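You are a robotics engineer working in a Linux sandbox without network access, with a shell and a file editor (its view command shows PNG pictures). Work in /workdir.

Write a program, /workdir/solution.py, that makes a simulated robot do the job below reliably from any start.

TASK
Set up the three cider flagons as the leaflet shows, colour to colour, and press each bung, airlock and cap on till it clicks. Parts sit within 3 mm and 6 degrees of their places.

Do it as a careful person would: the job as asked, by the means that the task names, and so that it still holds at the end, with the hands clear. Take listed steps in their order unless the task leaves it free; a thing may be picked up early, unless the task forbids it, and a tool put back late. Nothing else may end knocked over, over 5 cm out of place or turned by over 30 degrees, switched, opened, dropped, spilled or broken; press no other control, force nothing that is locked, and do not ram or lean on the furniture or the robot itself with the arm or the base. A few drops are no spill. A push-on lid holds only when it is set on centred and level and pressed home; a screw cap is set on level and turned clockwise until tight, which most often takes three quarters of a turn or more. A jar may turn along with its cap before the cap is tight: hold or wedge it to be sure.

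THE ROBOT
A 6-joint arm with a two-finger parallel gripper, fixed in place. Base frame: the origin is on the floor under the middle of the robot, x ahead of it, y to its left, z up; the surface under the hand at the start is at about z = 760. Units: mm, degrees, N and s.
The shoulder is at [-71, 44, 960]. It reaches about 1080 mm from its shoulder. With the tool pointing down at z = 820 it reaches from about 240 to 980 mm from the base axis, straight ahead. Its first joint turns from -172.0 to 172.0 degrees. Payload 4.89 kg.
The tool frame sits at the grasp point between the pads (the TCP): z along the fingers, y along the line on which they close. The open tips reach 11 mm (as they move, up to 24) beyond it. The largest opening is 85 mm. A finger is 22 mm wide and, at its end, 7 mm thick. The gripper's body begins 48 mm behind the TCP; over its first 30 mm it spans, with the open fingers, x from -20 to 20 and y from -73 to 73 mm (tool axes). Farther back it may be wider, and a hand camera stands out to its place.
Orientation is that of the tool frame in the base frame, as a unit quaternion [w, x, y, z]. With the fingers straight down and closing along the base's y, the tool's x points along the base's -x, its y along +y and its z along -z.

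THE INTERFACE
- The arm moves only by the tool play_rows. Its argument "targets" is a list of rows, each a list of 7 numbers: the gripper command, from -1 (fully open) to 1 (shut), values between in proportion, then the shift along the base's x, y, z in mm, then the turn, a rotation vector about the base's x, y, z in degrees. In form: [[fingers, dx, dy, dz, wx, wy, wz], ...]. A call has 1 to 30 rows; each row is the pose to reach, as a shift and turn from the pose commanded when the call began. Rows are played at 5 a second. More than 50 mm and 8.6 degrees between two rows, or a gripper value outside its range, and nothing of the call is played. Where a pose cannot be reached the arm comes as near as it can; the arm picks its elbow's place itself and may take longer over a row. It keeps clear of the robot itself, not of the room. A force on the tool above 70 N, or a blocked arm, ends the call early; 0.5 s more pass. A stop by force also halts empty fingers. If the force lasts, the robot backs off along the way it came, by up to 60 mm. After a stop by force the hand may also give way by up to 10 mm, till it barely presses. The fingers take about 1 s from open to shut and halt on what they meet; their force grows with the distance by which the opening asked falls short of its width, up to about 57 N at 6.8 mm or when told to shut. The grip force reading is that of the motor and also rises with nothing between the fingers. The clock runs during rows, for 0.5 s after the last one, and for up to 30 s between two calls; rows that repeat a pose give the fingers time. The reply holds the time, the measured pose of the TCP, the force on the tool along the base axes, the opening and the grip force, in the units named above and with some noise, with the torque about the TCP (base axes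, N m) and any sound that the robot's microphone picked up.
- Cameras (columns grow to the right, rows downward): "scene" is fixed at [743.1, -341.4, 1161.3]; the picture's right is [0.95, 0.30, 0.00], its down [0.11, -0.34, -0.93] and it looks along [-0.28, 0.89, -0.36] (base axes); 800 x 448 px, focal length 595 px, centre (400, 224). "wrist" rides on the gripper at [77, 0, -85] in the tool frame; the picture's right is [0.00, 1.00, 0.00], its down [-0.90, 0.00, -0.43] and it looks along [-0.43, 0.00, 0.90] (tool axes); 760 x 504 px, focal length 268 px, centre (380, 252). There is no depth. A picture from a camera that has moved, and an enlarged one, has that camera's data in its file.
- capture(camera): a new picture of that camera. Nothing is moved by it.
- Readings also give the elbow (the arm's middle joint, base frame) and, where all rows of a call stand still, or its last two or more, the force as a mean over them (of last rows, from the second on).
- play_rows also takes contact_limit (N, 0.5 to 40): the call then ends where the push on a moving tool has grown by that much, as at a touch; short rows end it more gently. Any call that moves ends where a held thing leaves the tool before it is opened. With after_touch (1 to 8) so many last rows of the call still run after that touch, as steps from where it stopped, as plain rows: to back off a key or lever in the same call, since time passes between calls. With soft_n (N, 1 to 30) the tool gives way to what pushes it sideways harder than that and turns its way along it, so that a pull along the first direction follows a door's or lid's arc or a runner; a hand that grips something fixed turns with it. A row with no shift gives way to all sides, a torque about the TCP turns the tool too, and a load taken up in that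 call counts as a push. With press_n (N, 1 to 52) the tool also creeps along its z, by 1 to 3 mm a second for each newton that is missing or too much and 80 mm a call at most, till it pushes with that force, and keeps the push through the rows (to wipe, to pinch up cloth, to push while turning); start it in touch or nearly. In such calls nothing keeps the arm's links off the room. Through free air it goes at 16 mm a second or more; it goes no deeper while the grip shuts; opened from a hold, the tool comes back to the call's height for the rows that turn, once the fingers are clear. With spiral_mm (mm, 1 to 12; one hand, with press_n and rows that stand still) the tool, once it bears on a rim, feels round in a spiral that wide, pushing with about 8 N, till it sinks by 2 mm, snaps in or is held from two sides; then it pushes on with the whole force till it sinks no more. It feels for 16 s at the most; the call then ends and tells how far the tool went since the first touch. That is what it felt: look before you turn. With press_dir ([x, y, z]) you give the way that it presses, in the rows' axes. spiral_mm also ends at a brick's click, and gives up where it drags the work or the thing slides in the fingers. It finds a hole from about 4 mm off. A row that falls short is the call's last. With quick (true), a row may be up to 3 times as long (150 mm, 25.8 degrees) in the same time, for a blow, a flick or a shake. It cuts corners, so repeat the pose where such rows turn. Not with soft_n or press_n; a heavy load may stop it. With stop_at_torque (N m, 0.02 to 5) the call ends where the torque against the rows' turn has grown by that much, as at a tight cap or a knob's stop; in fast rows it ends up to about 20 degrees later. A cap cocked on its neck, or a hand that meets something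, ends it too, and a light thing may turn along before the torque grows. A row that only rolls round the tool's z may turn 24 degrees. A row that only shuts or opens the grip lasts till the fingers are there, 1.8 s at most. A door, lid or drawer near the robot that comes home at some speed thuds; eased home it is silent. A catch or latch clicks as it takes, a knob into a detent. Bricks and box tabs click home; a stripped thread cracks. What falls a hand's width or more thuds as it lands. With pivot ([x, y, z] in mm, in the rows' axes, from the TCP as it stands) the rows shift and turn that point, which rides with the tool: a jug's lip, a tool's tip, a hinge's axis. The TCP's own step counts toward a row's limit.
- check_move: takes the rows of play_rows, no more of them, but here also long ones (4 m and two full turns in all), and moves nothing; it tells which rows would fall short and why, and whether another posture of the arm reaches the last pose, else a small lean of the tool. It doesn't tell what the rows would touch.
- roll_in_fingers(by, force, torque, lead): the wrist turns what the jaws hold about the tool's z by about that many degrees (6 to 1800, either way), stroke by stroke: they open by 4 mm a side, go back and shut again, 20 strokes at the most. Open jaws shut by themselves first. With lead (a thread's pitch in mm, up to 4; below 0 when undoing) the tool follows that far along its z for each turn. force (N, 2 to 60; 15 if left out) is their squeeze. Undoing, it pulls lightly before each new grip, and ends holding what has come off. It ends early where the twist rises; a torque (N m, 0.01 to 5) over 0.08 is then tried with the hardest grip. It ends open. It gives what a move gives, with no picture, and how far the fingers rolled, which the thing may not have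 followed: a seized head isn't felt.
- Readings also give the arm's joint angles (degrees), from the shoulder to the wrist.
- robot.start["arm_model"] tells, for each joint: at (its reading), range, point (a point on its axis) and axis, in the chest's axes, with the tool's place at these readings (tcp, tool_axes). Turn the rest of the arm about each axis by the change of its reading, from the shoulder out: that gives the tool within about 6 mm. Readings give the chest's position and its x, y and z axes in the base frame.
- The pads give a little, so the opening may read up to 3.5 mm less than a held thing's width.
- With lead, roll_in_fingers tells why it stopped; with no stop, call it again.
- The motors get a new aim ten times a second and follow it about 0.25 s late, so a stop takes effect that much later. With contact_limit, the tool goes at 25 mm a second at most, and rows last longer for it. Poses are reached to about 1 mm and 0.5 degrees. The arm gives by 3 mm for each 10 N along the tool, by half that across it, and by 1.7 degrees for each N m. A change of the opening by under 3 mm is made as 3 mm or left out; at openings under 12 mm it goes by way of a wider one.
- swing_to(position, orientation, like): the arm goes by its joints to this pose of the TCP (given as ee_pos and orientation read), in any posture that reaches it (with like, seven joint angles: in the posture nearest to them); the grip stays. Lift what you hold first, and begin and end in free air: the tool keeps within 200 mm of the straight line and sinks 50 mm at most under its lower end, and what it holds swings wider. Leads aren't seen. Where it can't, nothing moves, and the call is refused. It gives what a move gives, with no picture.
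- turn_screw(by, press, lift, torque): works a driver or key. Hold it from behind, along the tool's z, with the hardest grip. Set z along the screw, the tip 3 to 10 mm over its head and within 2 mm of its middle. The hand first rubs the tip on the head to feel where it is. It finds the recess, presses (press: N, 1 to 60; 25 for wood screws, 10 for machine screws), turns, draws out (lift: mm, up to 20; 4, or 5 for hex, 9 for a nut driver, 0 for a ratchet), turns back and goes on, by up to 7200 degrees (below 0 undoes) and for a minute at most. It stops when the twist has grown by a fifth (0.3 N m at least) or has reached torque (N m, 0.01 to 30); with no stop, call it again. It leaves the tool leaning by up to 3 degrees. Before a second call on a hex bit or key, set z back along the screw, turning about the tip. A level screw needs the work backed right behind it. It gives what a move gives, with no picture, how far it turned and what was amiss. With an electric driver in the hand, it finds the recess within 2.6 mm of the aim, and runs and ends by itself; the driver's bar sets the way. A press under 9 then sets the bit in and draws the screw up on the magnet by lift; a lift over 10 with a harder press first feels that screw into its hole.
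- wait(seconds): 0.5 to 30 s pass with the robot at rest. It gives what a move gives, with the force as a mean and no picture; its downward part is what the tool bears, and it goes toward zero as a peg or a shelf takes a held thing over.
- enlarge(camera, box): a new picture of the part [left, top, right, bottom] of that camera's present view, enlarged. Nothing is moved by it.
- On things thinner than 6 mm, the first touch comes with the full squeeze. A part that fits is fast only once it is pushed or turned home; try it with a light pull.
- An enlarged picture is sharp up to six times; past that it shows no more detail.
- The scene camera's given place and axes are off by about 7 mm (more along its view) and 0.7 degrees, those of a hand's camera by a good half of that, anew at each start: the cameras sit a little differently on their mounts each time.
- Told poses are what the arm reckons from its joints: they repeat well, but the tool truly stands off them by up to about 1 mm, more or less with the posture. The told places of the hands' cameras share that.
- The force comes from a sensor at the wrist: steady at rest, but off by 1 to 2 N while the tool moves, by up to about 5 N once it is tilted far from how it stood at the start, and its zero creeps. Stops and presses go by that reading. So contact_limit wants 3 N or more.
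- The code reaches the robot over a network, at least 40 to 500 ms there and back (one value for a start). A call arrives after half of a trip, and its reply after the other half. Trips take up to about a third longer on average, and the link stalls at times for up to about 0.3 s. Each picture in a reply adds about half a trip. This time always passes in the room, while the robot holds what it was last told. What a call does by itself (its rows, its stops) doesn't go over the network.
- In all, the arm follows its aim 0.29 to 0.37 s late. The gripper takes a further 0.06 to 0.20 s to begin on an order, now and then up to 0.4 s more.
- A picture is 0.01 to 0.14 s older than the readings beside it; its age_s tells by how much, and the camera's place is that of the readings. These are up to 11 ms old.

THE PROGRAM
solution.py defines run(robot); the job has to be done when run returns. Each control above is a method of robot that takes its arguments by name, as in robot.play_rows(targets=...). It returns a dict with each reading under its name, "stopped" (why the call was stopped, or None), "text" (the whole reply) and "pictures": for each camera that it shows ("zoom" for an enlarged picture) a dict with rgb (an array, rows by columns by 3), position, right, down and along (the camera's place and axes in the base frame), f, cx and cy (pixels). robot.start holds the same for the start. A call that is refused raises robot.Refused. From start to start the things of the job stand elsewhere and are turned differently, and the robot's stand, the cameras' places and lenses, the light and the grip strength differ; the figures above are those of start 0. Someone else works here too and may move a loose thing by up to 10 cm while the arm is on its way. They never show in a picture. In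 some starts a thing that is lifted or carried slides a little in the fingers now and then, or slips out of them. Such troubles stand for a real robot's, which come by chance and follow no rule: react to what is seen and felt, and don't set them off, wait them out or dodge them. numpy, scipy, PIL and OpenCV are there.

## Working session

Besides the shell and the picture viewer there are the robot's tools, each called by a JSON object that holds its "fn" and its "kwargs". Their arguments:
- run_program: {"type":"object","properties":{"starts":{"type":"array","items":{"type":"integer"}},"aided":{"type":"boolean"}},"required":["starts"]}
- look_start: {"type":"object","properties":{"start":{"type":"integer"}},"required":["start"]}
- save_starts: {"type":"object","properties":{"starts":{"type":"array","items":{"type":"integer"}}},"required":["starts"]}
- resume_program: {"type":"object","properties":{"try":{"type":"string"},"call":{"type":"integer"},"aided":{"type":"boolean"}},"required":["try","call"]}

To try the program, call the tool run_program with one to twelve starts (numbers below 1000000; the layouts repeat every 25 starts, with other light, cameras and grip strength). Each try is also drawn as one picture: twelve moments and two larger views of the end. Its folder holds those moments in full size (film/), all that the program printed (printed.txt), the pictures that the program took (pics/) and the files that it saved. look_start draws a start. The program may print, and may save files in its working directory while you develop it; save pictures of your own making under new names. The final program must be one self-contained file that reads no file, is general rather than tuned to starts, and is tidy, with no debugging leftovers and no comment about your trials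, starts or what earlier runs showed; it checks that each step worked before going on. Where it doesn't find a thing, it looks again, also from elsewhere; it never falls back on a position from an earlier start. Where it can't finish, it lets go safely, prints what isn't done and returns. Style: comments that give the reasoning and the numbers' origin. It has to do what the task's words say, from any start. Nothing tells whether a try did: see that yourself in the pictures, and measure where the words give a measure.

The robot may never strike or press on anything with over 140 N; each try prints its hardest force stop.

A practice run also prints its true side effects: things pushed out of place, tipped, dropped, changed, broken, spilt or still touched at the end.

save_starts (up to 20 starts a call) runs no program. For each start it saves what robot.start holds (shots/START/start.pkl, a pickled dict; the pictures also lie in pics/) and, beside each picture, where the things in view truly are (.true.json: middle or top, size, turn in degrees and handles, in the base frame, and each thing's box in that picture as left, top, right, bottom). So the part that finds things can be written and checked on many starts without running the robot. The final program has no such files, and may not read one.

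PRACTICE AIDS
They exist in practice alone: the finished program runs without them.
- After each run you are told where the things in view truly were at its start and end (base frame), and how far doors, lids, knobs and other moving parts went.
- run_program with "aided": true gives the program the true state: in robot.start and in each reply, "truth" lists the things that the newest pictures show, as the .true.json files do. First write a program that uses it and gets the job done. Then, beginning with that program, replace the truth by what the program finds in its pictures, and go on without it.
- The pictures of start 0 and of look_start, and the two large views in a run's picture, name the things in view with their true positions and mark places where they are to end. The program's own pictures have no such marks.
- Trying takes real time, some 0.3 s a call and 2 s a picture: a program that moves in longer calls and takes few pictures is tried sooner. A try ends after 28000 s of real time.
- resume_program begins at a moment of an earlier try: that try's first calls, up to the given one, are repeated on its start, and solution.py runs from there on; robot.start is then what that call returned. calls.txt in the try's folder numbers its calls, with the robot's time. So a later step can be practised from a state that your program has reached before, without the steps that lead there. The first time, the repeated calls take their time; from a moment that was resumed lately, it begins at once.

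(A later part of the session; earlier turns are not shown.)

```bash
cd /workdir && cat src/h_job.py
```

```text
# ------------------------------------------------------------------------------------------
# The job
# ------------------------------------------------------------------------------------------

# How high above its seat a part may be left for the fingertips to press. A bung that is turned so
# that its catch will take sticks first with just its chamfer in, and then 5 to 7 mm up.
CAUGHT = {"flagon": SUNK, "bung": 8.3, "airlock": SUNK, "cap": SUNK}
SET_IN_PUSH = 6.0            # less than makes a part creep between the pads, which takes 10 N
SCREWING_PUSH = 9.5          # as much as that allows: it keeps a flagon from turning with its bung
HARDEST_PRESS = 55.0         # push fits take up to 45 N; the robot stops by itself at 70
# Where to feel for the way in, one try after the other: the chamfers catch about 1.5 mm.
FEELERS = [np.zeros(3)] * 2 + [1.8 * heading(a) for a in (0, 180, 90, 270)]
# Shut fingertips press on the middle; for the airlock's open cup they part, to bear on its rim.
PRESS_GAP = {"bung": 0, "airlock": 22, "cap": 0}
SQUARE = 2.5                 # of the 6 degrees allowed, more than half are left for error
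TRIES = 8                    # for each part
CHECKS = 6                   # looks at a stack, each of which may lead to turning it or its bung


class Job(Handler):
    def __init__(self, robot):
        super().__init__(robot)
        self.tries, self.searches, self.parked = Counter(), Counter(), Counter()
        self.silent = Counter()      # (colour, kind): presses without a click since it was set in
        self.checks = Counter()      # colour: the looks that its stack still has coming
        self.off_centre = set()      # colours whose bung may be anywhere in the play of its catch
        self.handy = {}              # (colour, kind): where a part was when it was found easy to fit

    # -- choosing the next step

    def work(self):
        self.find_furniture()
        self.go_on()
        self.checks = Counter(dict.fromkeys(self.stacks, 1))       # a last round of all three
        self.go_on()

    def go_on(self):
        while True:
            try:
                if not self.next_step():
                    return
            except Trouble as trouble:
                print(f"Trying again: {trouble}")
                self.free_hand()

    def next_step(self):
        """Does what is most pressing. Returns False when nothing is left that can be done."""
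        for colour in self.stacks:
            if self.checks[colour]:
                self.checks[colour] -= 1
                self.check_stack(colour)
                return True
        # A set goes no further than its first part that has been given up.
        wanted = [key for colour in COLOURS for key in takewhile(
            lambda key: self.tries[key] < TRIES,
            [(colour, kind) for kind in KINDS if (colour, kind) not in self.home])]
        if not wanted:
            return False
        due = min(wanted, key=lambda key: (KINDS.index(key[1]), self.tries[key] // 3))
        # A part that is not due yet may come to light as the table empties, or be in the way.
        lost = [key for key in wanted if key not in self.loose
                and (key == due or self.searches[key] < 2 + self.tries[due])]
        if lost:
            self.tries[due] += due in lost
            self.look_for(lost, due)
        elif awkward := [key for key in wanted if key in self.loose and self.is_awkward(key)]:
            key = min(awkward, key=lambda key: self.parked[key])
            self.parked[key] += 1
            self.park(key)
        else:
            self.tries[due] += 1
            self.set_up(due)
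        return True

    def look_for(self, lost, due):
        self.searches.update(lost)
        self.search(max(self.searches[key] for key in lost) - 1)
        self.searches = Counter({key: self.searches[key] for key in self.missing()})
        colour, kind = due
        if due in self.missing() and kind != "flagon":
            # The survey covers only the table, and a part that slipped may have fallen into its seat.
            self.loose[due] = Thing(kind, colour, self.seat(*due))
            self.inspect(due)

    def is_on_seat(self, part):
        return -4 < self.proud(part) < CAUGHT[part.kind]

    def relief_at_turn_of(self, part):
        """The room as it will be when the part's turn has come, at its fullest."""
        rank = KINDS.index(part.kind)
        stacks = [Thing("flagon", colour, self.seat(colour, "flagon"), stack_shape(count))
                  for colour in COLOURS if (count := rank + (colour != part.colour))]
        later = [other for other in self.loose.values()
                 if other is not part and KINDS.index(other.kind) >= rank]
        return self.table.relief(self.fixed + stacks + later)

    def plan_seating(self, part, relief, limit=30.0):
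        def before_leaflet(tool):                      # its drawings have the parts' own colours
            return 0.7 * max(0.0, tool[1][:, 0] @ heading(self.front))
        return plan_transfer(self.kinematics, part, self.seat(*part.key), relief, limit,
                             (None, before_leaflet))

    # -- laying awkward parts aside

    def is_awkward(self, key):
        """Whether a small part lies in a flagon's way, or will be hard to fit from where it lies."""
        part = self.loose[key]
        if part.kind == "flagon" or self.parked[key] >= TRIES or self.is_on_seat(part):
            return False
        # A bung that is held from the side swivels between the pads as it meets the neck.
        if part.kind == "bung" and angle_between(part.axis, UP) > 25:
            return True
        if np.linalg.norm(self.handy.get(key, np.inf) - part.middle) < 5:
            return False
        wells = [self.seat(colour, "flagon")[0] for colour in COLOURS if colour not in self.stacks]
        if any(np.hypot(*(part.corners - well)[:, :2].T).min() < WELL_RADIUS + 7 for well in wells):
            return True
        # A grasp that costs under 11 has 2 mm or more to spare all round.
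        if not self.plan_seating(part, self.relief_at_turn_of(part), 30.0 if self.parked[key] else 11.0):
            return True
        self.handy[key] = part.middle
        return False

    def plan_parking(self, part):
        """A pose on the mat from which the part is easy to fit, and the transfer to it, or None."""
        # Airlocks only rest safely on their side, and a part on its head takes two quarter turns.
        overturned = part.kind != "airlock" and angle_between(part.axis, UP) > 125
        relief, later = self.table.relief(self.things(part)), self.relief_at_turn_of(part)
        best, least = None, 45.0
        for spot in islice(self.free_spots(part), 4):
            for goal in resting_poses(part.kind, spot, overturned or part.kind == "airlock"):
                onward = (plan_transfer(self.kinematics, part.at(goal), (spot, np.eye(3)), relief, 20.0)
                          if overturned else self.plan_seating(part.at(goal), later, min(least, 16.0)))
                there = onward and plan_transfer(self.kinematics, part, goal, relief,
                                                 min(least - onward.cost - 0.5, 30.0))
                if there:
                    best, least = (goal, there), there.cost + onward.cost
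            if best:
                return best
        # Where the hand has no room to lean for that, the part is first moved just as it lies.
        foot = np.array([*part.middle[:2], part.corners[:, 2].min()])
        for spot in islice(self.free_spots(part), 4 * (part.kind != "airlock")):
            goal = shifted(part.pose, spot - foot)
            if there := plan_transfer(self.kinematics, part, goal, relief):
                return goal, there
        return None

    def park(self, key):
        """Lays a part on a free spot. Where the fingers have no room for that, its nearest neighbour
        is laid aside instead, or else the part is pushed clear."""
        part = self.inspect(key)
        plan = self.plan_parking(part)
        if not plan:
            near = {other: np.linalg.norm(self.loose[other].middle - part.middle) - self.loose[other].size
                    for other in self.loose if other != key}
            for other in sorted((other for other in near if near[other] < 100), key=near.get):
                if self.plan_parking(self.loose[other]):
                    part = self.inspect(other)
                    plan = self.plan_parking(part)
                    break
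        if not plan:
            return self.shove(part)
        goal, transfer = plan
        self.arm.busy_with = part.colour
        self.take(part, transfer)
        self.lay_down(goal, transfer.leave, transfer.leave_opening)

    # -- fitting

    def has_clicked(self, part):
        return self.arm.clicks[part.colour] >= KINDS.index(part.kind)

    def set_up(self, key):
        colour, kind = key
        self.arm.busy_with = colour
        part = self.inspect(key)
        if self.is_awkward(key):
            raise Trouble(f"the {part} has to be laid better first")
        if not self.is_on_seat(part) or (self.silent[key] >= 2 and not self.has_clicked(part)):
            self.silent[key] = 0
            self.set_in(part)
            part = self.loose[key]
        if kind == "flagon":
            pose = self.seat(*key)[0], turn(UP * heading_of(part.pose[1][:, 0]))
        else:
            pose = self.stacks[colour].pose
            self.silent[key] += 1
            self.press(part)
            if kind == "bung":
                self.off_centre.add(colour)
                if not self.has_clicked(part):
                    self.twist_home(part)
            if not self.has_clicked(part):
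                raise Trouble(f"the {part} has not clicked")
        del self.loose[key]
        self.home.add(key)
        self.stacks[colour] = Thing("flagon", colour, pose, stack_shape(KINDS.index(kind) + 1))
        self.checks[colour] = CHECKS

    def set_in(self, part):
        """Takes a part, feels for the way into its seat, and leaves it there."""
        transfer = self.plan_seating(part, self.table.relief(self.things(part)))
        if not transfer:
            self.handy.pop(part.key, None)
            raise Trouble(f"no grasp brings the {part} to its place")
        self.take(part, transfer)
        # A part that may be left higher up needs room for the fingers only that far down.
        spare = UP * (CAUGHT[part.kind] - SUNK)
        arm, planned, opening = self.arm, shifted(transfer.leave, spare), transfer.leave_opening
        mouth = MOUTH[part.kind] - SEATED[part.kind]
        # Where two tries have not brought a part home, the next two put it in some other way round.
        low_enough = CAUGHT[part.kind] if self.tries[part.key] % 4 in (1, 2) else SUNK
        for feeler in FEELERS:
            planned, opening = self.carry(shifted(self.seat(*part.key), spare), planned, opening)
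            if part.colour in self.stacks:
                # Seen from the same spot as the held part, the arm's own error drops out.
                stack = self.stacks[part.colour]
                stack.freedom = np.array([1.0, 1.0, 0.0, 0.0, 0.0, 0.0])
                held = self.held.at(compose(arm.pose, self.held.pose))
                fit([stack], [self.look(stack)], [held, *self.things(stack)], reaches=(2, 1.5))
            seat = shifted(self.seat(*part.key), feeler)
            tool, empty = self.tool_for(seat, planned), arm.force[2]
            proud = self.lower(tool, mouth + 6, SET_IN_PUSH)
            if SUNK < low_enough and SUNK <= proud < mouth + 2:
                self.push(part, tool, 26.0)            # at 30 N rubber begins to slide between the pads
                proud = arm.pose[0][2] - tool[0][2]
            if -6 < proud < low_enough:
                return self.release(opening)
            if not self.lift(empty, opening):
                return
            if proud <= -6:
                self.checks[part.colour] = CHECKS
                raise Trouble(f"the {part} met nothing at its place")
            if part.kind != "flagon":
                # An eighth of a turn takes a bung past its catch, and shows any part from a new side.
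                ways = [way for way in self.ways_to_leave(shifted(seat, spare), planned)
                        if 25 < turn_between(way[1], planned) % 90 < 65]
                _, planned, opening = min(ways, key=itemgetter(0), default=(0, planned, opening))
        raise Trouble(f"the {part} does not find its way in")

    def push(self, part, tool, hardest):
        """Pushes on, by 5 N a step, till the part clicks, the push has grown by `hardest`,
        or the tool is 5 mm under the pose that it has when the part is home."""
        arm = self.arm
        limit = arm.force[2] + hardest
        while not self.has_clicked(part) and arm.force[2] < limit and arm.pose[0][2] > tool[0][2] - 5:
            if arm.follow([shifted(arm.aim, -5 * GIVE * UP)], step=1.25, rest=1):
                return

    def press(self, part):
        """Presses a part that is on its seat straight down with the fingertips; in the grip it would
        slide. A light touch before and after tells how high it stands."""
        gap, above = PRESS_GAP[part.kind], CAUGHT[part.kind] + 10
        tool = self.hand_at(part, LENGTH[part.kind], gap, 11)
        self.go(shifted(tool, above * UP))
        self.arm.open_to(gap)
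        proud = self.lower(tool, above, 4.0)
        at_bottom = part.kind == "bung" and proud < 2.5
        if -4 < proud < CAUGHT[part.kind] + 3 and not at_bottom and not self.has_clicked(part):
            self.push(part, tool, HARDEST_PRESS - 4.0)
            proud = self.lower(tool, 8.0 + max(proud, 0.0), 4.0)
        self.move([shifted(tool, (above + 15) * UP)], step=8.0)
        if proud <= -4:
            del self.loose[part.key]
            raise Trouble(f"the {part} is not on its flagon")
        if proud > SUNK:
            raise Trouble(f"the {part} stands {proud:.0f} mm above its place")

    def twist_home(self, bung):
        """A bung's catch takes only within 18 degrees of each quarter turn, which doesn't show; in
        between, it sinks in without a click. So it is pressed down with a twist till it clicks."""
        centre = self.seat(*bung.key)[0]
        with self.gripping(bung, (0, -84), SCREWING_PUSH):
            for _ in range(25):
                if not self.has_clicked(bung):
                    self.twist(centre, -3)
            self.twist(centre, -9)                     # at its very edge the catch can let go again

    def centre_bung(self, stack):
        """A bung's catch has 9 degrees of play to each side, more than a part may be off. So the bung is
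        rocked to both ends and brought back to the middle; the rubber takes up 2 to 3 degrees each way.
        Between the pads its head acts as an octagon, and follows the hand best when held by the flats."""
        bung = Thing("bung", stack.colour, self.seat(stack.colour, "bung"))
        for _ in range(3):
            label = heading_of(stack.pose[1][:, 0])
            with self.gripping(bung, (-12, 12), SCREWING_PUSH, label + np.arange(22.5, 360, 45)):
                for angle in (-12, 24, -11):
                    self.twist(bung.pose[0], angle)
            # A flagon that has turned along leaves its bung off the middle by as much.
            stack = self.inspect_stack(stack.colour)
            if abs(wrap(heading_of(stack.pose[1][:, 0]) - label)) <= SQUARE:
                return

    def astray(self, colour):
        """By how much a stack's label is turned from the front."""
        return wrap(heading_of(self.stacks[colour].pose[1][:, 0]) - self.front)

    def check_stack(self, colour):
        """Looks at a stack, centres its new bung, and turns it by its neck if the label has strayed."""
        stack = self.inspect_stack(colour)
        if colour in self.off_centre and (colour, "bung") in self.home and self.checks[colour] > 2:
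            self.centre_bung(stack)
            self.off_centre.remove(colour)
        # Under an airlock the neck is out of reach, but the straight presses from then on don't turn it.
        if abs(self.astray(colour)) <= SQUARE or (colour, "airlock") in self.home or not self.checks[colour]:
            self.checks[colour] = 0
            return
        angle = np.clip(-self.astray(colour), -90, 90)
        with self.gripping(stack, (0, angle)):
            self.twist(stack.pose[0], angle)
        stack.pose = twisted(stack.pose, stack.pose[0], angle)

    def withdraw(self):
        """Takes the empty hand high over the table, clear of everything."""
        self.free_hand()
        if self.fixed:
            with suppress(Trouble):
                self.face(self.middle, 15, 480, lambda side: 0.0)

    def report(self):
        undone = [f"the {colour} {kind} is not in place" for kind in KINDS for colour in COLOURS
                  if (colour, kind) not in self.home]
        undone += [f"the {colour} flagon's label is {abs(self.astray(colour)):.0f} degrees off"
                   for colour in self.stacks if abs(self.astray(colour)) > 6]
        print(f"Not done: {'; '.join(undone)}." if undone else "All three flagons are set up.")


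def run(robot):
    job = Job(robot)
    try:
        job.work()
    except (Trouble, robot.Refused) as trouble:
        print(f"Stopped: {trouble}")
    job.withdraw()
    job.report()
```

```bash
cd /workdir && cat src/e_plan.py; cat v/o2.txt | tail -30
```

```text
# ------------------------------------------------------------------------------------------
# Keeping clear. The room is a relief: the height of whatever is highest over each spot.
# The hand and the arm stay above it, so straight up is always a safe way out.
# ------------------------------------------------------------------------------------------

# Margins (mm) for the fingertips, the rest of the hand and the arm, from tight to roomy, and
# what each grade costs in the choice of a grasp.
GRADES = (((1, 2, 10), 14.0), ((1, 5, 10), 8.0), ((2, 10, 18), 3.0), ((5, 10, 18), 0.8), ((10, 18, 28), 0.0))
MARGINS = (0, 1, 2, 5, 10, 18, 28)


class Relief:
    def __init__(self, plan, heights):
        self.plan, self.grown = plan, {0: heights}

    def depth(self, points, margin):
        """How deep each point lies under the relief, once that is widened by the margin."""
        for less, more in zip(MARGINS, MARGINS[1:MARGINS.index(margin) + 1]):
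            if more not in self.grown:
                disc = np.hypot(*np.mgrid[less - more:more - less + 1, less - more:more - less + 1])
                self.grown[more] = cv2.dilate(self.grown[less], np.uint8(disc < more - less + 0.3))
        cells = np.clip(self.plan.cells(points) + 0.5, 0, self.plan.count - 1).astype(int)
        return self.grown[margin][cells[..., 1], cells[..., 0]] - points[..., 2]


class Table:
    """The table's level, the mat on it, and the clutter: all that is not modelled as a thing."""

    def __init__(self, tray):
        self.tray = tray
        self.fine, self.coarse = Plan(tray.pose[0], 560, 1), Plan(tray.pose[0], 560, 4)
        self.on_mat = np.zeros((self.coarse.count,) * 2, bool)
        self.clutter = 300.0                           # till it has been seen: higher than the leaflet
        self.stamps = {}

    @property
    def level(self):
        return self.tray.pose[0][2]

    def learn_mat(self, views):
        self.on_mat |= mat_outline(self.coarse.paint(views, "mat", self.level) > 0.5)

    def learn_clutter(self, views, things):
        """On the mat, clutter reaches up to where some view first sees past it. Beside the mat
        nothing is known, so the relief rises there to the height of fruit and tumblers."""
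        plan = self.coarse
        empty = [view.map("clear") * ((view.map("mat") > 0.4) | silhouettes(view, things, 3))
                 for view in views]
        solid, height = self.on_mat.copy(), np.zeros(self.on_mat.shape, np.float32)
        for z in range(2, 280, 12):
            points = plan.points(self.level + z)[solid]
            solid[solid] = np.max([view.sample(mask, view.project(points)[0])
                                   for view, mask in zip(views, empty)], axis=0) < 0.5
            # What is under 20 mm across is a shadow or an outline.
            solid = ndimage.binary_opening(solid, np.ones((5, 5)))
            height[solid] = z + 12
        outside = plan.cell * ndimage.distance_transform_edt(~self.on_mat)
        height = np.where(self.on_mat, height, np.minimum(25 + 0.8 * outside, 150)).astype(np.float32)
        cells = np.rint(plan.cells(self.fine.points(0.0))).astype(int)
        self.clutter = height[cells[..., 1], cells[..., 0]]

    def _stamp(self, thing):
        """The window of the fine grid that a thing covers, and its top's height in there."""
        key = thing.size, thing.pose[0].tobytes(), thing.pose[1].tobytes()
        if key not in self.stamps:
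            corners = self.fine.cells(thing.corners)
            low, high = (np.clip(end, 0, self.fine.count - 1).astype(int)
                         for end in (corners.min(axis=0), corners.max(axis=0) + 2))
            window = np.s_[low[1]:high[1], low[0]:high[0]]
            above = thing.local(self.fine.place(*np.mgrid[window], 2000.0))
            down = -UP[None] @ thing.pose[1]
            top = 2000.0 - np.min([piece.entry(above.reshape(-1, 3), down) for piece in thing.pieces],
                                  axis=0).reshape(above.shape[:2])
            if thing.kind == "tray":
                across = np.min([np.hypot(above[..., 0] - x, above[..., 1])
                                 for x in WELL_PITCH * np.arange(-1, 2)], axis=0)
                top[across < WELL_RADIUS] = self.level + WELL_FLOOR
            self.stamps[key] = window, top
        return self.stamps[key]

    def relief(self, things, clutter=True):
        heights = np.full((self.fine.count,) * 2, self.level + self.clutter * clutter, np.float32)
        for thing in things:
            window, top = self._stamp(thing)
            heights[window] = np.maximum(heights[window], top)
        return Relief(self.fine, heights)


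@cache
def hand_skin(gap):
    """Points on the fingertips, and more thinly on the rest of the hand."""
    pieces = hand_shape(gap)
    tips = [pieces[i] for i in (0, 1, 4, 5)]
    return (np.vstack([piece.skin(5.0) for piece in tips]),
            np.vstack([piece.skin(16.0) for piece in pieces if piece not in tips]))


# The lower half of a ball, as directions from its middle.
UNDERSIDE = np.array([-UP] + [heading(a) * np.cos(dip) - UP * np.sin(dip)
                              for a in range(0, 360, 45) for dip in (0.1, 0.8)])


def arm_skin(kinematics, joints):
    centres, radii = kinematics.balls(joints)
    # The four balls at the shoulder stay within the robot's own stand.
    return (centres[4:, None] + radii[4:, None, None] * UNDERSIDE).reshape(-1, 3)


def placed(pose, points):
    return pose[0] + points @ pose[1].T


def backed_off(pose, distance):
    return shifted(pose, -distance * pose[1][:, 2])


def tightness(kinematics, relief, stops, worst=np.inf):
    """What it costs to put the hand at these (pose, gap) stops: inf if it touches or can't reach,
    or if the cost would be above `worst`."""
    tips = np.vstack([placed(pose, hand_skin(gap)[0]) for pose, gap in stops])
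    # Downward the fingertips need just 2 mm, for they have to reach round flat things.
    grades = list(takewhile(lambda grade: relief.depth(tips, grade[0][0]).max() < 0.2 - min(grade[0][0], 2),
                            [grade for grade in GRADES if grade[1] <= worst]))
    joints = [kinematics.joints(pose) for pose, _ in (stops[0], stops[-1]) if grades]
    if not grades or any(q is None for q in joints):
        return np.inf
    hand = np.vstack([placed(pose, hand_skin(gap)[1]) for pose, gap in stops])
    arm = np.vstack([arm_skin(kinematics, q) for q in joints])
    # The last 15 degrees before a joint's limit leave little room for corrections.
    spare = min(map(kinematics.spare, joints))
    for margins, cost in reversed(grades):
        if all(relief.depth(points, margin).max() < -margin
               for points, margin in zip((hand, arm), margins[1:])):
            return cost + 3.0 * ramp(spare, 15.0, 0.0)
    return np.inf


def path_through(kinematics, relief, stations, gap, load, margins):
    """Poses through the stations: straight up as far as needed, across with all joints turning
    evenly, and straight down. None where that is out of reach."""
    corners = [kinematics.joints(pose, slack=np.inf) for pose in stations]
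    if any(q is None for q in corners):
        return None
    # In passing, the limits matter less; and wherever the arm stands, it has to get away from there.
    joints, slack = [], max(8.0, 4.0 - kinematics.spare(corners[0]))
    for (start, goal), (first, last) in zip(pairwise(stations), pairwise(corners)):
        count = int(max(np.abs(last - first).max() / 5, np.linalg.norm(goal[0] - start[0]) / 25)) + 1
        joints += list(np.linspace(first, last, count + 1))
    poses = [stations[0]] + [kinematics.pose(q) for q in joints[1:-1]] + [stations[-1]]
    (tips, hand), (near, far) = hand_skin(gap), margins
    skins = [(tips, near), (hand, far)]
    if load:
        skins.append((load.corners, near))
    if load and load.kind == "flagon":                 # it is full: keep it upright all the way
        poses[1:-1] = [(point, shortest_turn(axes @ load.axis, UP) @ axes) for point, axes in poses[1:-1]]
    for _ in range(3):                                 # lifting moves the arm's links, so check again
        lack = np.array([max(relief.depth(arm_skin(kinematics, q), far).max(),
                             *(relief.depth(placed(pose, points), margin).max() for points, margin in skins))
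                         for pose, q in zip(poses, joints)]) + near
        heights = ndimage.maximum_filter1d([point[2] for point, _ in poses] + np.maximum(lack, 0), 3)
        # One rise and one descent, without bobbing in between.
        heights = np.minimum(np.maximum.accumulate(heights), np.maximum.accumulate(heights[::-1])[::-1])
        poses = [(np.array([*point[:2], z]), axes) for (point, axes), z in zip(poses, heights)]
        joints = [kinematics.joints(pose, slack) for pose in poses]
        if any(q is None for q in joints):
            return None
        if lack.max() < 1:
            break
    # The arm lags by two rows; standing that long at the corners keeps it from cutting them.
    return poses[:1] * 2 + poses + poses[-1:] * 2 + stations[-1:]


def route(kinematics, relief, start, goal, gap, load=None):
    """A clear way from start to goal, or None. `load` is the thing carried, with its pose in the
    tool's axes; it is taken round tall things rather than over them."""
    def rise(poses):
        return max(point[2] for point, _ in poses) - max(start[0][2], goal[0][2])

    def effort(poses):
        return sum(np.linalg.norm(b[0] - a[0]) for a, b in pairwise(poses)) + 3 * rise(poses)

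    first, last = kinematics.joints(start, slack=np.inf), kinematics.joints(goal, slack=2)
    if first is None or last is None:
        return None
    for margins in ((18, 28), (10, 18), (5, 10)):      # for the fingertips, and for all behind them
        ways = [path_through(kinematics, relief, [start, goal], gap, load, margins)]
        if not ways[0] or (load and rise(ways[0]) > 60):
            for share, side, far in product((0.2, 0.5, 0.8), range(0, 360, 45), (130, 260)):
                bend = shifted(kinematics.pose(first + share * (last - first)), far * heading(side))
                ways.append(path_through(kinematics, relief, [start, bend, goal], gap, load, margins))
        if any(ways):
            return min(filter(None, ways), key=effort)
    return None


# ------------------------------------------------------------------------------------------
# Grasps
# ------------------------------------------------------------------------------------------

SPARES = ((9, 0.0), (5, 0.7), (3, 2.0))     # room between each open pad and the part, and its cost
BACK_OFF = 40.0                             # the straight approach, longer than any part is gripped
# From so high a held part shows clear of its seat; the full flagon just has to clear the tray.
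HOVER = {"flagon": 40.0, "bung": 75.0, "airlock": 75.0, "cap": 75.0}
SPINS = {spin: turn(UP * spin) for spin in range(0, 360, 15)}


class Grasp:
    """The tool's pose in a part's axes. Turned about the part's axis it is just as good."""

    def __init__(self, pose, width, cost):
        self.width, self.cost, self.slant = width, cost, angle_between(pose[1][:, 2], -UP)
        self.poses = [(spin @ pose[0], spin @ pose[1]) for spin in SPINS.values()]


@cache
def grasps(kind):
    """Grasps across the part's axis at every slant, the better the more of it the pads cover."""
    low, high, width, spots = GRIPPED[kind]
    along, tip, found = np.outer(np.arange(low + 0.5, high), UP), tip_reach(width), []
    for slant in range(-60, 61, 15) if kind == "flagon" else range(-165, 181, 15):
        axes = tool_down(0, slant)
        for spot, depth, aside in product(spots, (3.5, 5, 8, 12), (-6, 0, 6)):
            point = UP * spot + axes @ [aside, 0, depth - tip]
            x, _, z = ((along - point) @ axes).T
            # The pad is 22 mm wide; its outer 2 mm and its last millimetre don't count.
            covered = np.sum((np.abs(x) < 9) & (z < tip - 1) & (z > tip - 35))
            corners = point + np.array([(11, 0, tip), (-11, 0, tip)]) @ axes.T
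            if covered >= 8 and (kind != "flagon" or corners[:, 2].min() > low):
                cost = 0.4 * max(0, min(18, high - low) - covered) + 0.15 * abs(aside)
                # With the camera on the side of its lower end, that end can be seen going in.
                found.append(Grasp((point, axes), width, cost + 0.1 * (12 - depth) + 1.0 * (slant > 20)))
    if kind == "airlock":
        # Where its sides can't be got at, an airlock is taken end to end. Pads that go 13 mm past its
        # axis bear well on the cup's rim below as well as above; with 7 mm their corners just do.
        for side, (depth, cost) in product((-1, 1), ((13, 6.0), (10, 7.0), (7, 9.0))):
            axes = turn([90 * side, 0, 0]) @ tool_down(0)
            found.append(Grasp((UP * 35 + axes @ [0, 0, depth - tip_reach(70)], axes), 70, cost))
    return found


def lean_cost(degrees):
    """A leaning hand needs more room and sees less."""
    return 2.0 * (degrees / 45.0) ** 2


def holds(kinematics, grasp, part_pose, relief, limit, liking=None):
    """The ways to take or leave a part at a pose with this grasp that cost less than the limit:
    {spin about the part's axis: (cost, tool pose, opening)}."""
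    found = {}
    for spin, tool in zip(SPINS, (compose(part_pose, pose) for pose in grasp.poses)):
        lean = np.degrees(np.arccos(np.clip(-tool[1][2, 2], -1, 1)))
        base = lean_cost(lean) + 6.0 * abs(tool[1][2, 1])     # pads that don't close level push it about
        if lean > 110 or base > limit or relief.depth(placed(tool, hand_skin(grasp.width)[0]), 1).max() > 0:
            continue
        if kinematics.joints(shifted(tool, max(HOVER.values()) * UP)) is None:
            continue
        base += liking(tool) if liking else 0.0
        for spare, price in SPARES:
            opening, best = min(grasp.width + 2 * spare, 85), found.get(spin, (limit,))[0]
            if base + price < best:
                stops = [(tool, grasp.width)] + [(backed_off(tool, way), opening)
                                                 for way in (0, 7, 15, 25, BACK_OFF)]
                cost = base + price + tightness(kinematics, relief, stops, best - base - price)
                if cost < best:
                    found[spin] = cost, tool, opening
    return found


class Transfer(NamedTuple):
    cost: float
    width: float                 # of the part between the pads
    take: tuple                  # the tool's pose and opening at the part
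    take_opening: int
    leave: tuple                 # and at the goal
    leave_opening: int


def plan_transfer(kinematics, part, goal, relief, limit=30.0, likings=(None, None)):
    """The cheapest grasp that suits both the part's pose and the goal, or None."""
    labelled = part.kind == "flagon"
    poses = [pose if labelled else (pose[0], axes_about(pose[1][:, 2])) for pose in (part.pose, goal)]
    tilts = [angle_between(pose[1][:, 2], UP) for pose in poses]

    def least(grasp):
        """The cost that the two leans alone come to."""
        leans = [abs(grasp.slant - tilt) for tilt in tilts]
        return grasp.cost + sum(map(lean_cost, leans)) if leans[0] < 80 else np.inf

    best = None
    for grasp in sorted(grasps(part.kind), key=least):
        if least(grasp) >= limit:
            break
        takes = holds(kinematics, grasp, poses[0], relief,
                      limit - grasp.cost - lean_cost(abs(grasp.slant - tilts[1])), likings[0])
        if not takes:
            continue
        left = limit - grasp.cost - min(cost for cost, _, _ in takes.values())
        leaves = holds(kinematics, grasp, poses[1], relief, left, likings[1])
        for spin, other in product(takes, leaves):
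            # A flagon set down with its label astray has to be turned afterwards.
            cost = grasp.cost + takes[spin][0] + leaves[other][0] + 8.0 * (labelled and spin != other)
            if cost < limit:
                best, limit = Transfer(cost, grasp.width, *takes[spin][1:], *leaves[other][1:]), cost
    return best


def behind(part, relief, own, axes, strokes):
    """The pose with these axes from which the shut fingertips move a part along the strokes, and its
    cost. They pass 3 mm over whatever else is in the way. `own` is the relief of the part alone."""
    tips, way = hand_skin(0)[0], unit(strokes[-1])

    def at(back):
        tool = part.middle - back * way - tip_reach(0) * axes[:, 2], axes
        return shifted(tool, UP * (relief.depth(placed(tool, tips) + strokes[:, None], 2).max() + 3))

    for tool in map(at, range(12, 48, 4)):
        if all(own.depth(placed(backed_off(tool, above), tips), 2).max() < 0 for above in (0, 10, 25)):
            # With under 6 mm of the part to bear on, they would ride over it.
            if own.depth(placed(tool, tips) + strokes[2], 0).max() > 6:
                yield tool, 0.0
            break
    # Failing that they drag it by its top, which is less sure; they are to feel for it 3 mm lower.
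    top = own.depth(placed(at(3), tips), 0).max()
    if top > -1.5:
        yield shifted(at(3), (top - 3) * UP), 12.0


def plan_shove(kinematics, part, relief, own):
    """How the shut fingertips best move a part to where it has more room: their pose and their stroke."""
    body = part.corners + 3 * UP
    best, least = None, np.inf
    for side, length in product(range(0, 360, 15), (40, 22)):
        strokes = np.outer(np.linspace(0, length, 5), heading(side))
        if relief.depth(body + strokes[1:, None], 0).max() > 0:
            continue
        cramped = 8.0 * sum(relief.depth(body + strokes[-1], margin).max() > 0 for margin in MARGINS[3:])
        for lean, yaw in product((0, 15, -15, 30, -30, 45, -45), range(side, side + 360, 90)):
            base = cramped + abs(lean) / 10 + (40 - length) / 8
            for tool, cost in behind(part, relief, own, tool_down(yaw, lean), strokes) if base < least else ():
                stops = [(backed_off(shifted(tool, 3 * UP * (cost > 0) + by), above), 0)
                         for by in strokes for above in (0, 15, BACK_OFF)]
                cost += base + tightness(kinematics, relief, stops, least - base - cost)
                if cost < least:
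                    best, least = (tool, strokes[-1]), cost
    return best
23 airlock stacks 0 [-114.   75.   16.] tilt 90 head 170 shove135/0 ok 1s
23 cap stacks 0 [-125.   15.   12.] tilt 0 head 0 shoveD-45/0 park7 ok 3s
23 cap stacks 0 [-22.   1.  12.] tilt 180 head -154 shoveD-0/0 park14 ok 23s
14 airlock stacks 2 [36. 75. 16.] tilt 90 head -180 shoveD45/0 shove135/0 park15 ok 24s
14 cap stacks 3 [-28.  78.   7.] tilt 0 head 0 STUCK 2s
14 bung stacks 1 [-92. 140.  13.] tilt 180 head 40 shoveD-120/15 park24 park4 ok 42s
14 cap stacks 3 [53. 33. 27.] tilt 0 head 0 STUCK 1s
14 airlock stacks 2 [ 66. 143.  16.] tilt 90 head -10 shove-30/30 ok 3s
14 bung stacks 1 [21. 74. 13.] tilt 180 head 8 shoveD75/0 park12 park16 park4 ok 179s
14 bung stacks 1 [89. 75. 13.] tilt 180 head -10 shoveD45/0 park18 park16 park4 ok 188s
14 cap stacks 3 [25. 79.  7.] tilt 0 head 0 STUCK 2s
[(('airlock', 'fine'), 17), (('airlock', 'shove'), 3), (('bung', 'fine'), 17), (('bung', 'shove'), 3), (('cap', 'STUCK'), 3), (('cap', 'fine'), 15), (('cap', 'shove'), 2)]
```

```bash
cd /workdir && cat src/a_base.py; cat src/z_clumsy.py src/z_debug.py
```

```text
"""Sets up the three cider flagons as the leaflet shows them.

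The leaflet's steps: each flagon goes into the tray's well of its colour with its label to the front,
then the bungs go into the flagons, the airlocks into the bungs and the caps onto the airlocks.

The hand's camera surveys the table, and a model of each thing is fitted to its outline in the
pictures. Parts that lie in a well, or that can't be fitted from where they lie, are first laid on
a free spot. Each part is looked at again before it is taken and once it is in the fingers, set in
by touch, and pressed home with the fingertips. It counts as fitted only when its click has been
heard and it stands at the right height. A step that fails is begun anew from a fresh look.
"""

from collections import Counter
from contextlib import contextmanager, suppress
from copy import copy
from functools import cache
from itertools import combinations, islice, pairwise, permutations, product, takewhile
from operator import itemgetter
from typing import NamedTuple

import cv2
import numpy as np
from scipy import ndimage
from scipy.spatial import ConvexHull
from scipy.spatial.transform import Rotation

# ------------------------------------------------------------------------------------------
# Small geometry. Lengths are mm, angles degrees, forces N. A pose is a pair (point, axes).
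# ------------------------------------------------------------------------------------------

UP = np.array([0.0, 0.0, 1.0])


class Trouble(Exception):
    """A step did not work; the message says what was seen or felt."""


def unit(v):
    return np.asarray(v, float) / np.linalg.norm(v)


def turn(rotvec):
    return Rotation.from_rotvec(np.asarray(rotvec, float), degrees=True).as_matrix()


def rotvec(matrix):
    return Rotation.from_matrix(matrix).as_rotvec(degrees=True)


def heading(degrees):
    return np.array([np.cos(np.radians(degrees)), np.sin(np.radians(degrees)), 0.0])


def heading_of(v):
    return np.degrees(np.arctan2(v[1], v[0]))


def wrap(degrees):
    return (degrees + 180.0) % 360.0 - 180.0


def angle_between(a, b):
    return np.degrees(np.arctan2(np.linalg.norm(np.cross(a, b)), np.dot(a, b)))


def axes_about(axis):
    """Right-handed axes (as columns) whose third is the given direction."""
    first = unit(np.cross(axis, UP if abs(axis[2]) < 0.9 else [0.0, 1.0, 0.0]))
    return np.column_stack([first, np.cross(axis, first), axis])


def turn_between(a, b):
    """By how many degrees two poses are turned against each other."""
    return np.linalg.norm(rotvec(a[1] @ b[1].T))


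def shortest_turn(a, b):
    """The least rotation that takes direction a to direction b."""
    normal = np.cross(a, b)
    if np.linalg.norm(normal) < 1e-9:
        normal = axes_about(a)[:, 0]
    return turn(unit(normal) * angle_between(a, b))


def tool_down(yaw, lean=0.0):
    """Tool axes with the fingers down and the camera looking toward the heading `yaw`.
    A positive lean tips the hand toward that heading, which raises the camera."""
    return turn(UP * yaw) @ np.diag([-1.0, 1.0, -1.0]) @ turn([0.0, lean, 0.0])


def between(a, b, share):
    """The pose that share of the straight way from pose a to pose b."""
    return a[0] + share * (b[0] - a[0]), turn(share * rotvec(b[1] @ a[1].T)) @ a[1]


def shifted(pose, by):
    return pose[0] + by, pose[1]


def twisted(pose, centre, degrees, axis=UP):
    """The pose turned about an axis through a point."""
    spin = turn(axis * degrees)
    return centre + spin @ (pose[0] - centre), spin @ pose[1]


def compose(outer, inner):
    return outer[0] + outer[1] @ inner[0], outer[1] @ inner[1]


def inverse(pose):
    return -pose[1].T @ pose[0], pose[1].T


# ------------------------------------------------------------------------------------------
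# The arm
# ------------------------------------------------------------------------------------------

FULL_GAP = 85.0
FELL_SHORT = "out of reach, approached as far as the arm can"      # the name of that reading


def tip_reach(gap):
    """How far the fingertips stand out beyond the TCP: each finger swings on a 57 mm link,
    which gives the 11 mm (open) to 24 mm (nearly shut) of the gripper's description."""
    return 24.4 - 57.0 + np.sqrt(57.0 ** 2 - (gap / 2 - 5.4) ** 2)


class Kinematics:
    """Closed-form kinematics from robot.start["arm_model"], for planning only. All motion stays
    in the posture of the start (elbow up, wrist not flipped), so no singular pose is crossed."""

    def __init__(self, start):
        model = start["arm_model"]
        real = [0, 1, 3, 4, 5, 6]                      # the model's third joint is a dummy
        points = np.array(model["point"])[real] + start["chest position"]
        side = np.array(model["axis"][1])
        in_plane = points - np.outer((points - points[0]) @ side, side)
        self.base = points[0]
        self.upper = np.linalg.norm(in_plane[2] - in_plane[1])
        self.fore = np.linalg.norm(in_plane[3] - in_plane[2])
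        self.side_shoulder, self.side_fore, _, self.side_wrist = (points[1:5] - points[0]) @ side
        along, out = np.array(model["axis"][6]), -np.array(model["axis"][5])
        self.wrist = (points[5] - points[4]) @ out
        self.hand = (np.add(model["tcp"], start["chest position"]) - points[4]) @ along
        self.limits = np.array(model["range"])[real]
        # Stay 4 degrees inside the stops, 12 short of the stretched elbow and 18 from the
        # wrist's singular poses: near these, small steps of the tool need large ones of the joints.
        self.limits += [4.0, -4.0]
        self.limits[2, 0] = max(self.limits[2, 0], 12.0)
        self.limits[4] = [18.0, 162.0]

    def joints(self, pose, slack=0.0):
        """The six joint angles for a tool pose, or None where it is out of reach."""
        point, axes = pose
        along = axes[:, 2]
        centre = point - self.hand * along - self.base
        radius = np.hypot(centre[0], centre[1])
        if radius < self.side_wrist + 60:
            return None
        q1 = wrap(heading_of(centre) - np.degrees(np.arcsin(self.side_wrist / radius)))
        ahead = heading(q1)
        side = np.array([-ahead[1], ahead[0], 0.0])
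        out = np.cross(along, side)
        q5 = np.degrees(np.arctan2(np.linalg.norm(out), along @ side))
        out /= np.linalg.norm(out) + 1e-12
        wrist = centre - self.wrist * out
        r, z = wrist @ ahead, wrist[2]
        cosine = (r * r + z * z - self.upper ** 2 - self.fore ** 2) / (2 * self.upper * self.fore)
        if abs(cosine) > 1:
            return None
        bend = np.arccos(cosine)
        q2 = np.degrees(np.arctan2(r, z) - np.arctan2(self.fore * np.sin(bend),
                                                      self.upper + self.fore * cosine))
        q3 = np.degrees(bend)
        q4 = q2 + q3 + np.degrees(np.arctan2(out[2], out @ ahead))
        q6 = np.degrees(np.arctan2(axes[:, 0] @ np.cross(out, along), -axes[:, 0] @ out))
        q = np.array([q1, q2, q3, q4, q5, q6])
        return q if self.spare(q) >= -slack else None

    def spare(self, q):
        """By how many degrees the joints stay inside their limits. The robot's own mast, as check_move
        tells of it, stops the first joint at -107 and at 125, or sooner where the arm leans back.
        Those bounds are sharp, so a third as much room does for them."""
        body = min(q[0] + 104, np.interp(q[1], (-17, -15, 5), (25, 66, 120)) - q[0])
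        return min((q - self.limits[:, 0]).min(), (self.limits[:, 1] - q).min(), 3 * body)

    def _chain(self, q):
        s, c = np.sin(np.radians(q)), np.cos(np.radians(q))
        ahead, side = np.array([c[0], s[0], 0.0]), np.array([-s[0], c[0], 0.0])
        fore, rise = np.radians(q[1] + q[2]), np.radians(q[3] - q[1] - q[2])
        elbow = self.base + self.upper * (s[1] * ahead + c[1] * UP)
        wrist = elbow + self.fore * (np.sin(fore) * ahead + np.cos(fore) * UP)
        out = np.cos(rise) * ahead + np.sin(rise) * UP
        along = c[4] * side - s[4] * np.cross(out, side)
        centre = wrist + self.side_wrist * side + self.wrist * out
        x = -c[5] * out + s[5] * np.cross(out, along)
        pose = centre + self.hand * along, np.column_stack([x, np.cross(along, x), along])
        return pose, side, elbow, wrist, out, centre

    def pose(self, q):
        return self._chain(q)[0]

    def balls(self, q):
        """The arm behind the gripper as balls (centres, radii), after the housings' outlines."""
        pose, side, elbow, wrist, out, centre = self._chain(q)
        along, bend = pose[1][:, 2], wrist + self.side_wrist * side
        links = [(self.base + self.side_shoulder * side, elbow + self.side_shoulder * side, 62, 7),
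                 (elbow - 10 * side, elbow + (self.side_shoulder + 25) * side, 68, 4),
                 (elbow + self.side_fore * side, wrist + self.side_fore * side, 48, 10),
                 (wrist - 25 * side, bend, 50, 5),
                 (bend - 30 * out, centre, 50, 5),
                 (centre - 30 * along, centre + 80 * along, 48, 5)]
        centres = np.vstack([np.linspace(a, b, n) for a, b, _, n in links])
        return centres, np.concatenate([np.full(n, float(r)) for _, _, r, n in links])


class Arm:
    """Absolute moves on top of play_rows, which counts from the pose last commanded."""

    def __init__(self, robot):
        self.robot = robot
        self.kinematics = Kinematics(robot.start)
        self.reading = robot.start
        self.aim = self.pose
        self.opening = FULL_GAP
        self.clicks = Counter()      # for each set of parts, how many of its fits are fast
        self.busy_with = None        # the set that sounds are put down to

    @property
    def pose(self):
        w, x, y, z = self.reading["orientation"]
        return np.array(self.reading["ee_pos"], float), Rotation.from_quat([x, y, z, w]).as_matrix()

    @property
    def gap(self):
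        return self.reading["finger_gap"]

    @property
    def grips(self):
        return self.gap > self.opening + 1.2

    @property
    def force(self):
        return np.array(self.reading.get("mean force") or self.reading["force"], float)

    def listen(self, reply):
        """A fit snaps as it takes, and pops if it lets go again. Returns the reply."""
        for line in reply["text"].splitlines():
            if line.startswith("heard:"):
                self.clicks[self.busy_with] += line.count("snap") + line.count("click") - line.count("pop")
        return reply

    def follow(self, poses, step=45.0, rest=0, **options):
        """Goes straight from pose to pose, `step` mm and 8 degrees a row at most, and stands
        still for `rest` rows. Returns why it was stopped, or None."""
        rows, last = [], self.aim
        for pose in poses:
            count = int(np.ceil(max(np.linalg.norm(pose[0] - last[0]) / step,
                                    turn_between(pose, last) / 8.0, 1e-6)))
            rows += [between(last, pose, (i + 1) / count) for i in range(count)]
            last = pose
        rows += [last] * rest
        fingers = float(np.clip(1 - 2 * self.opening / FULL_GAP, -1, 1))
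        while rows:
            # 20 rows keep a call's turn under 180 degrees; the still rows stay with the last call.
            count = 20 if len(rows) > 20 + rest else len(rows)
            part, rows = rows[:count], rows[count:]
            targets = [[fingers, *(p - self.aim[0]).tolist(), *rotvec(r @ self.aim[1].T).tolist()]
                       for p, r in part]
            self.reading = self.listen(self.robot.play_rows(targets=targets, **options))
            if stop := self.reading["stopped"] or self.reading.get(FELL_SHORT):
                self.aim = self.pose                   # either makes the pose reached the aim
                return stop
            self.aim = part[-1]
        return None

    def rest(self, rows=3):
        return self.follow([], rest=rows)

    def open_to(self, opening):
        self.opening = float(np.clip(opening, 0, FULL_GAP))
        self.rest(3)

    def home_in(self, pose):
        """Takes out what the arm misses its aim by, beyond the half millimetre of its own friction."""
        miss = pose[0] - self.pose[0]
        if np.linalg.norm(miss[:2]) > 0.6:
            self.follow([shifted(self.aim, 0.7 * miss)], rest=1)


# ---- development only: lets go of each small part near its seat, to practise picking it up again
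RNG = np.random.default_rng(); DROPS = Counter(); _set_in = Job.set_in; _carry = Job.carry; SEATING = [0]
def set_in(j, part):
    SEATING[0] = part.kind != 'flagon'
    try: return _set_in(j, part)
    finally: SEATING[0] = 0
def carry(j, goal, planned, opening):
    key = j.held.key
    if SEATING[0] and DROPS[key] < (2 if key[1] == 'bung' else 1):
        DROPS[key] += 1
        by = RNG.uniform(20, 110) * heading(RNG.uniform(0, 360))
        j.go(shifted(j.tool_for(goal, planned), 75 * UP + by))
        say('DROP', j.held, 'over', j.table.tray.local(goal[0] + by))
        j.arm.open_to(j.arm.gap + 14); j.arm.rest(5); j.held = None
        raise Trouble(f'let go of the {key[0]} {key[1]} on purpose')
    return _carry(j, goal, planned, opening)
Job.set_in, Job.carry = set_in, carry
hook('shove', lambda j, r, p: say('  SHOVED', p, 'to', j.table.tray.local(p.middle)), lambda j, p: say('SHOVE', p, 'from', j.table.tray.local(p.middle), 'axis', p.axis @ j.table.tray.pose[1]))
_plan_shove = plan_shove
def plan_shove(k, part, relief, own):
    r = _plan_shove(k, part, relief, own)
    if r: say('  stroke', r[1] @ JOB[0].table.tray.pose[1], 'lean %.0f' % angle_between(r[0][1][:, 2], -UP), 'drag' if own.depth(placed(r[0], hand_skin(0)[0]), 0).max() > 0 else 'push')
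    return r
_p = print
def print(*a, **k):
    _p(*a, **k) if 'file' in k or not str(a[0]).startswith('Trying') else say('>>>', *a)


# ---- development only
import pickle, time, traceback, os
np.set_printoptions(precision=1, suppress=True, linewidth=200, legacy='1.25')
LOG = []; TRUTH = {'now': [], 'clock': 0}; CALL = [0]; JOB = []
SAY = open('say.txt', 'w'); TRACE = open('trace.txt', 'w')
class Spy:
    def __init__(s, r): s._r = r; s.start = r.start; s.Refused = r.Refused
    def __getattr__(s, n):
        f = getattr(s._r, n)
        def g(**kw):
            out = f(**kw); CALL[0] += 1
            if out.get('pictures') and 'truth' in out: TRUTH['now'] = out['truth']
            TRUTH['clock'] = out.get('clock') or TRUTH['clock']
            extra = [l for l in out['text'].splitlines() if l.startswith(('heard', 'out of reach'))]
            if n == 'play_rows':
                r = np.array(kw['targets'][-1]); aim = JOB[0].arm.aim[0] + r[1:4]
                print(CALL[0], 't%.1f' % TRUTH['clock'], 'n%d' % len(kw['targets']), 'd', r[1:4], 'at', np.array(out['ee_pos']), 'miss', out['ee_pos'] - aim, 'F', np.array(out.get('mean force') or out['force']),
                      'T', out['wrist_torque'], 'gap %.1f/%.0f' % (out['finger_gap'], out['gripper_force']), kw.get('contact_limit', ''), (out['stopped'] or '')[:60], *extra, file=TRACE, flush=True)
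                if extra or out['stopped'] and 'as much as was asked' not in out['stopped']:
                    say('   !', extra, (out['stopped'] or '')[:150], 'F', out['force'])
            return out
        return g
def say(*a): print('%d t%.0f' % (CALL[0], TRUTH['clock']), *a, flush=True, file=SAY)
_print = print
def print(*a, **k):
    _print(*a, **k) if 'file' in k else (_print(CALL[0], *a), say('>>>', *a))
def err(thing):
    nm = {'flagon': 'stoneware flagon', 'cap': 'dust cap', 'stand': 'airlock stand'}.get(thing.kind, thing.kind)
    if thing.kind == 'flagon': thing = Thing('flagon', thing.colour, thing.pose)
    ts = [t for t in TRUTH['now'] if t['name'] == nm]
    if not ts: return 'tilt %.0f' % angle_between(thing.axis, UP)
    t = min(ts, key=lambda t: np.linalg.norm(t['centre'] - thing.middle))
    s = 'err %s tilt %.0f/%d' % (thing.middle - t['centre'], angle_between(thing.axis, UP), t['tilt'])
    if thing.kind == 'flagon':
        s += ' label %.0f' % wrap(heading_of(thing.pose[1][:, 0]) - t['yaw'] + 90)
        s += ''.join(' bungrel %.0f' % ((b['yaw'] - t['yaw'] + 45) % 90 - 45) for b in TRUTH['now'] if b['name'] == 'bung' and np.hypot(*np.subtract(b['centre'], t['centre'])[:2]) < 5)
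    return s
def dump(t): return None if t is None else (t.kind, t.colour, t.pose, len(t.pieces), t.freedom)
def hook(name, after=None, before=None):
    f = getattr(Job, name)
    def g(self, *a, **k):
        if before: before(self, *a)
        r = f(self, *a, **k)
        if after: after(self, r, *a)
        return r
    setattr(Job, name, g)
def logview(j, v, about=None):
    LOG.append(dict(call=CALL[0], zoom=about is not None, told=v.told, f=v.f, centre=v.centre, hand=v.hand.pose, gap=j.arm.gap, mount=j.camera.mount.copy(), mat=j.camera.mat,
                    about=dump(about), things=[dump(t) for t in j.things()], held=dump(j.held), truth=TRUTH['now']))
hook('look', logview)
hook('work', before=JOB.append)
hook('find_furniture', lambda j, r: say('survey: level %.1f' % j.table.level, 'mount', j.camera.mount.round(2).tolist(), 'missing', j.missing(), 'cpu %.0f' % time.process_time()))
hook('search', lambda j, r, a: say('search', a, 'missing', j.missing()))
MATCH = [0]
hook('inspect', lambda j, r, k: say('inspect', r, 'at', j.table.tray.local(r.middle), err(r), 'm%.2f' % MATCH[0], 'free' if r.freedom is LOOSE else ''))
hook('inspect_stack', lambda j, r, c: say('  stack', c, 'astray %.1f' % j.astray(c), err(r), j.table.tray.local(r.pose[0])))
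hook('park', before=lambda j, k: say('PARK', k))
hook('take', before=lambda j, p, t: say('  take cost %.1f lean %.0f/%.0f open %d/%d' % (t.cost, angle_between(t.take[1][:, 2], -UP), angle_between(t.leave[1][:, 2], -UP), t.take_opening, t.leave_opening)))
def b_held(j): j._h = j.held.at(j.held.pose)
hook('look_at_held', lambda j, v: say('  held gap %.1f/%.0fN' % (j.arm.gap, j.arm.reading['gripper_force']), 'm%.2f' % MATCH[0], 'moved', j.held.middle - j._h.middle, rotvec(j.held.pose[1] @ j._h.pose[1].T), err(j.held.at(compose(j.arm.pose, j.held.pose)))), b_held)
def stack_err(j):
    s = j.held and j.stacks.get(j.held.colour)
    return 'stack %s %s' % (j.table.tray.local(s.pose[0])[:2], err(s)[:20]) if s else ''
hook('sink', lambda j, r, *a: say('  sunk to %.1f' % r, 'F', j.arm.force, 'gap', j.arm.gap, stack_err(j)))
hook('hand_at', lambda j, r, p, h, *a: say('  hand at', p, h, 'lean %.0f' % angle_between(r[1][:, 2], -UP)))
hook('press', lambda j, r, p: say('  pressed', p, 'clicked' if j.has_clicked(p) else 'SILENT'))
hook('twist_home', lambda j, r, p: say('  twisted home', p))
hook('centre_bung', lambda j, r, p: say('  centred', p))
hook('put_aside', before=lambda j: say('PUT ASIDE', j.held))
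hook('put_down', before=lambda j: say('PUT DOWN', j.held))
hook('ways_to_leave', lambda j, r, *a: r and say('  replanned', len(r), '%.1f' % min(w[0] for w in r)))
_refit, _read = refit, read_label
def refit(*a, **k):
    MATCH[0] = _refit(*a, **k); return MATCH[0]
def read_label(*a):
    r = _read(*a); say('  label %.2f' % r, a[0].colour, err(a[0])); return r
_run = run
def run(robot):
    try: _run(Spy(robot))
    except Exception: print(traceback.format_exc())
    pickle.dump(LOG, open('log.pkl', 'wb')); print('end t %.0f cpu %.0f' % (TRUTH['clock'], time.process_time()))
hook('push', lambda j, r, p, t, h: say('  pushed to %.1f' % (j.arm.pose[0][2] - t[0][2]), 'F', j.arm.force, 'gap', j.arm.gap))
```

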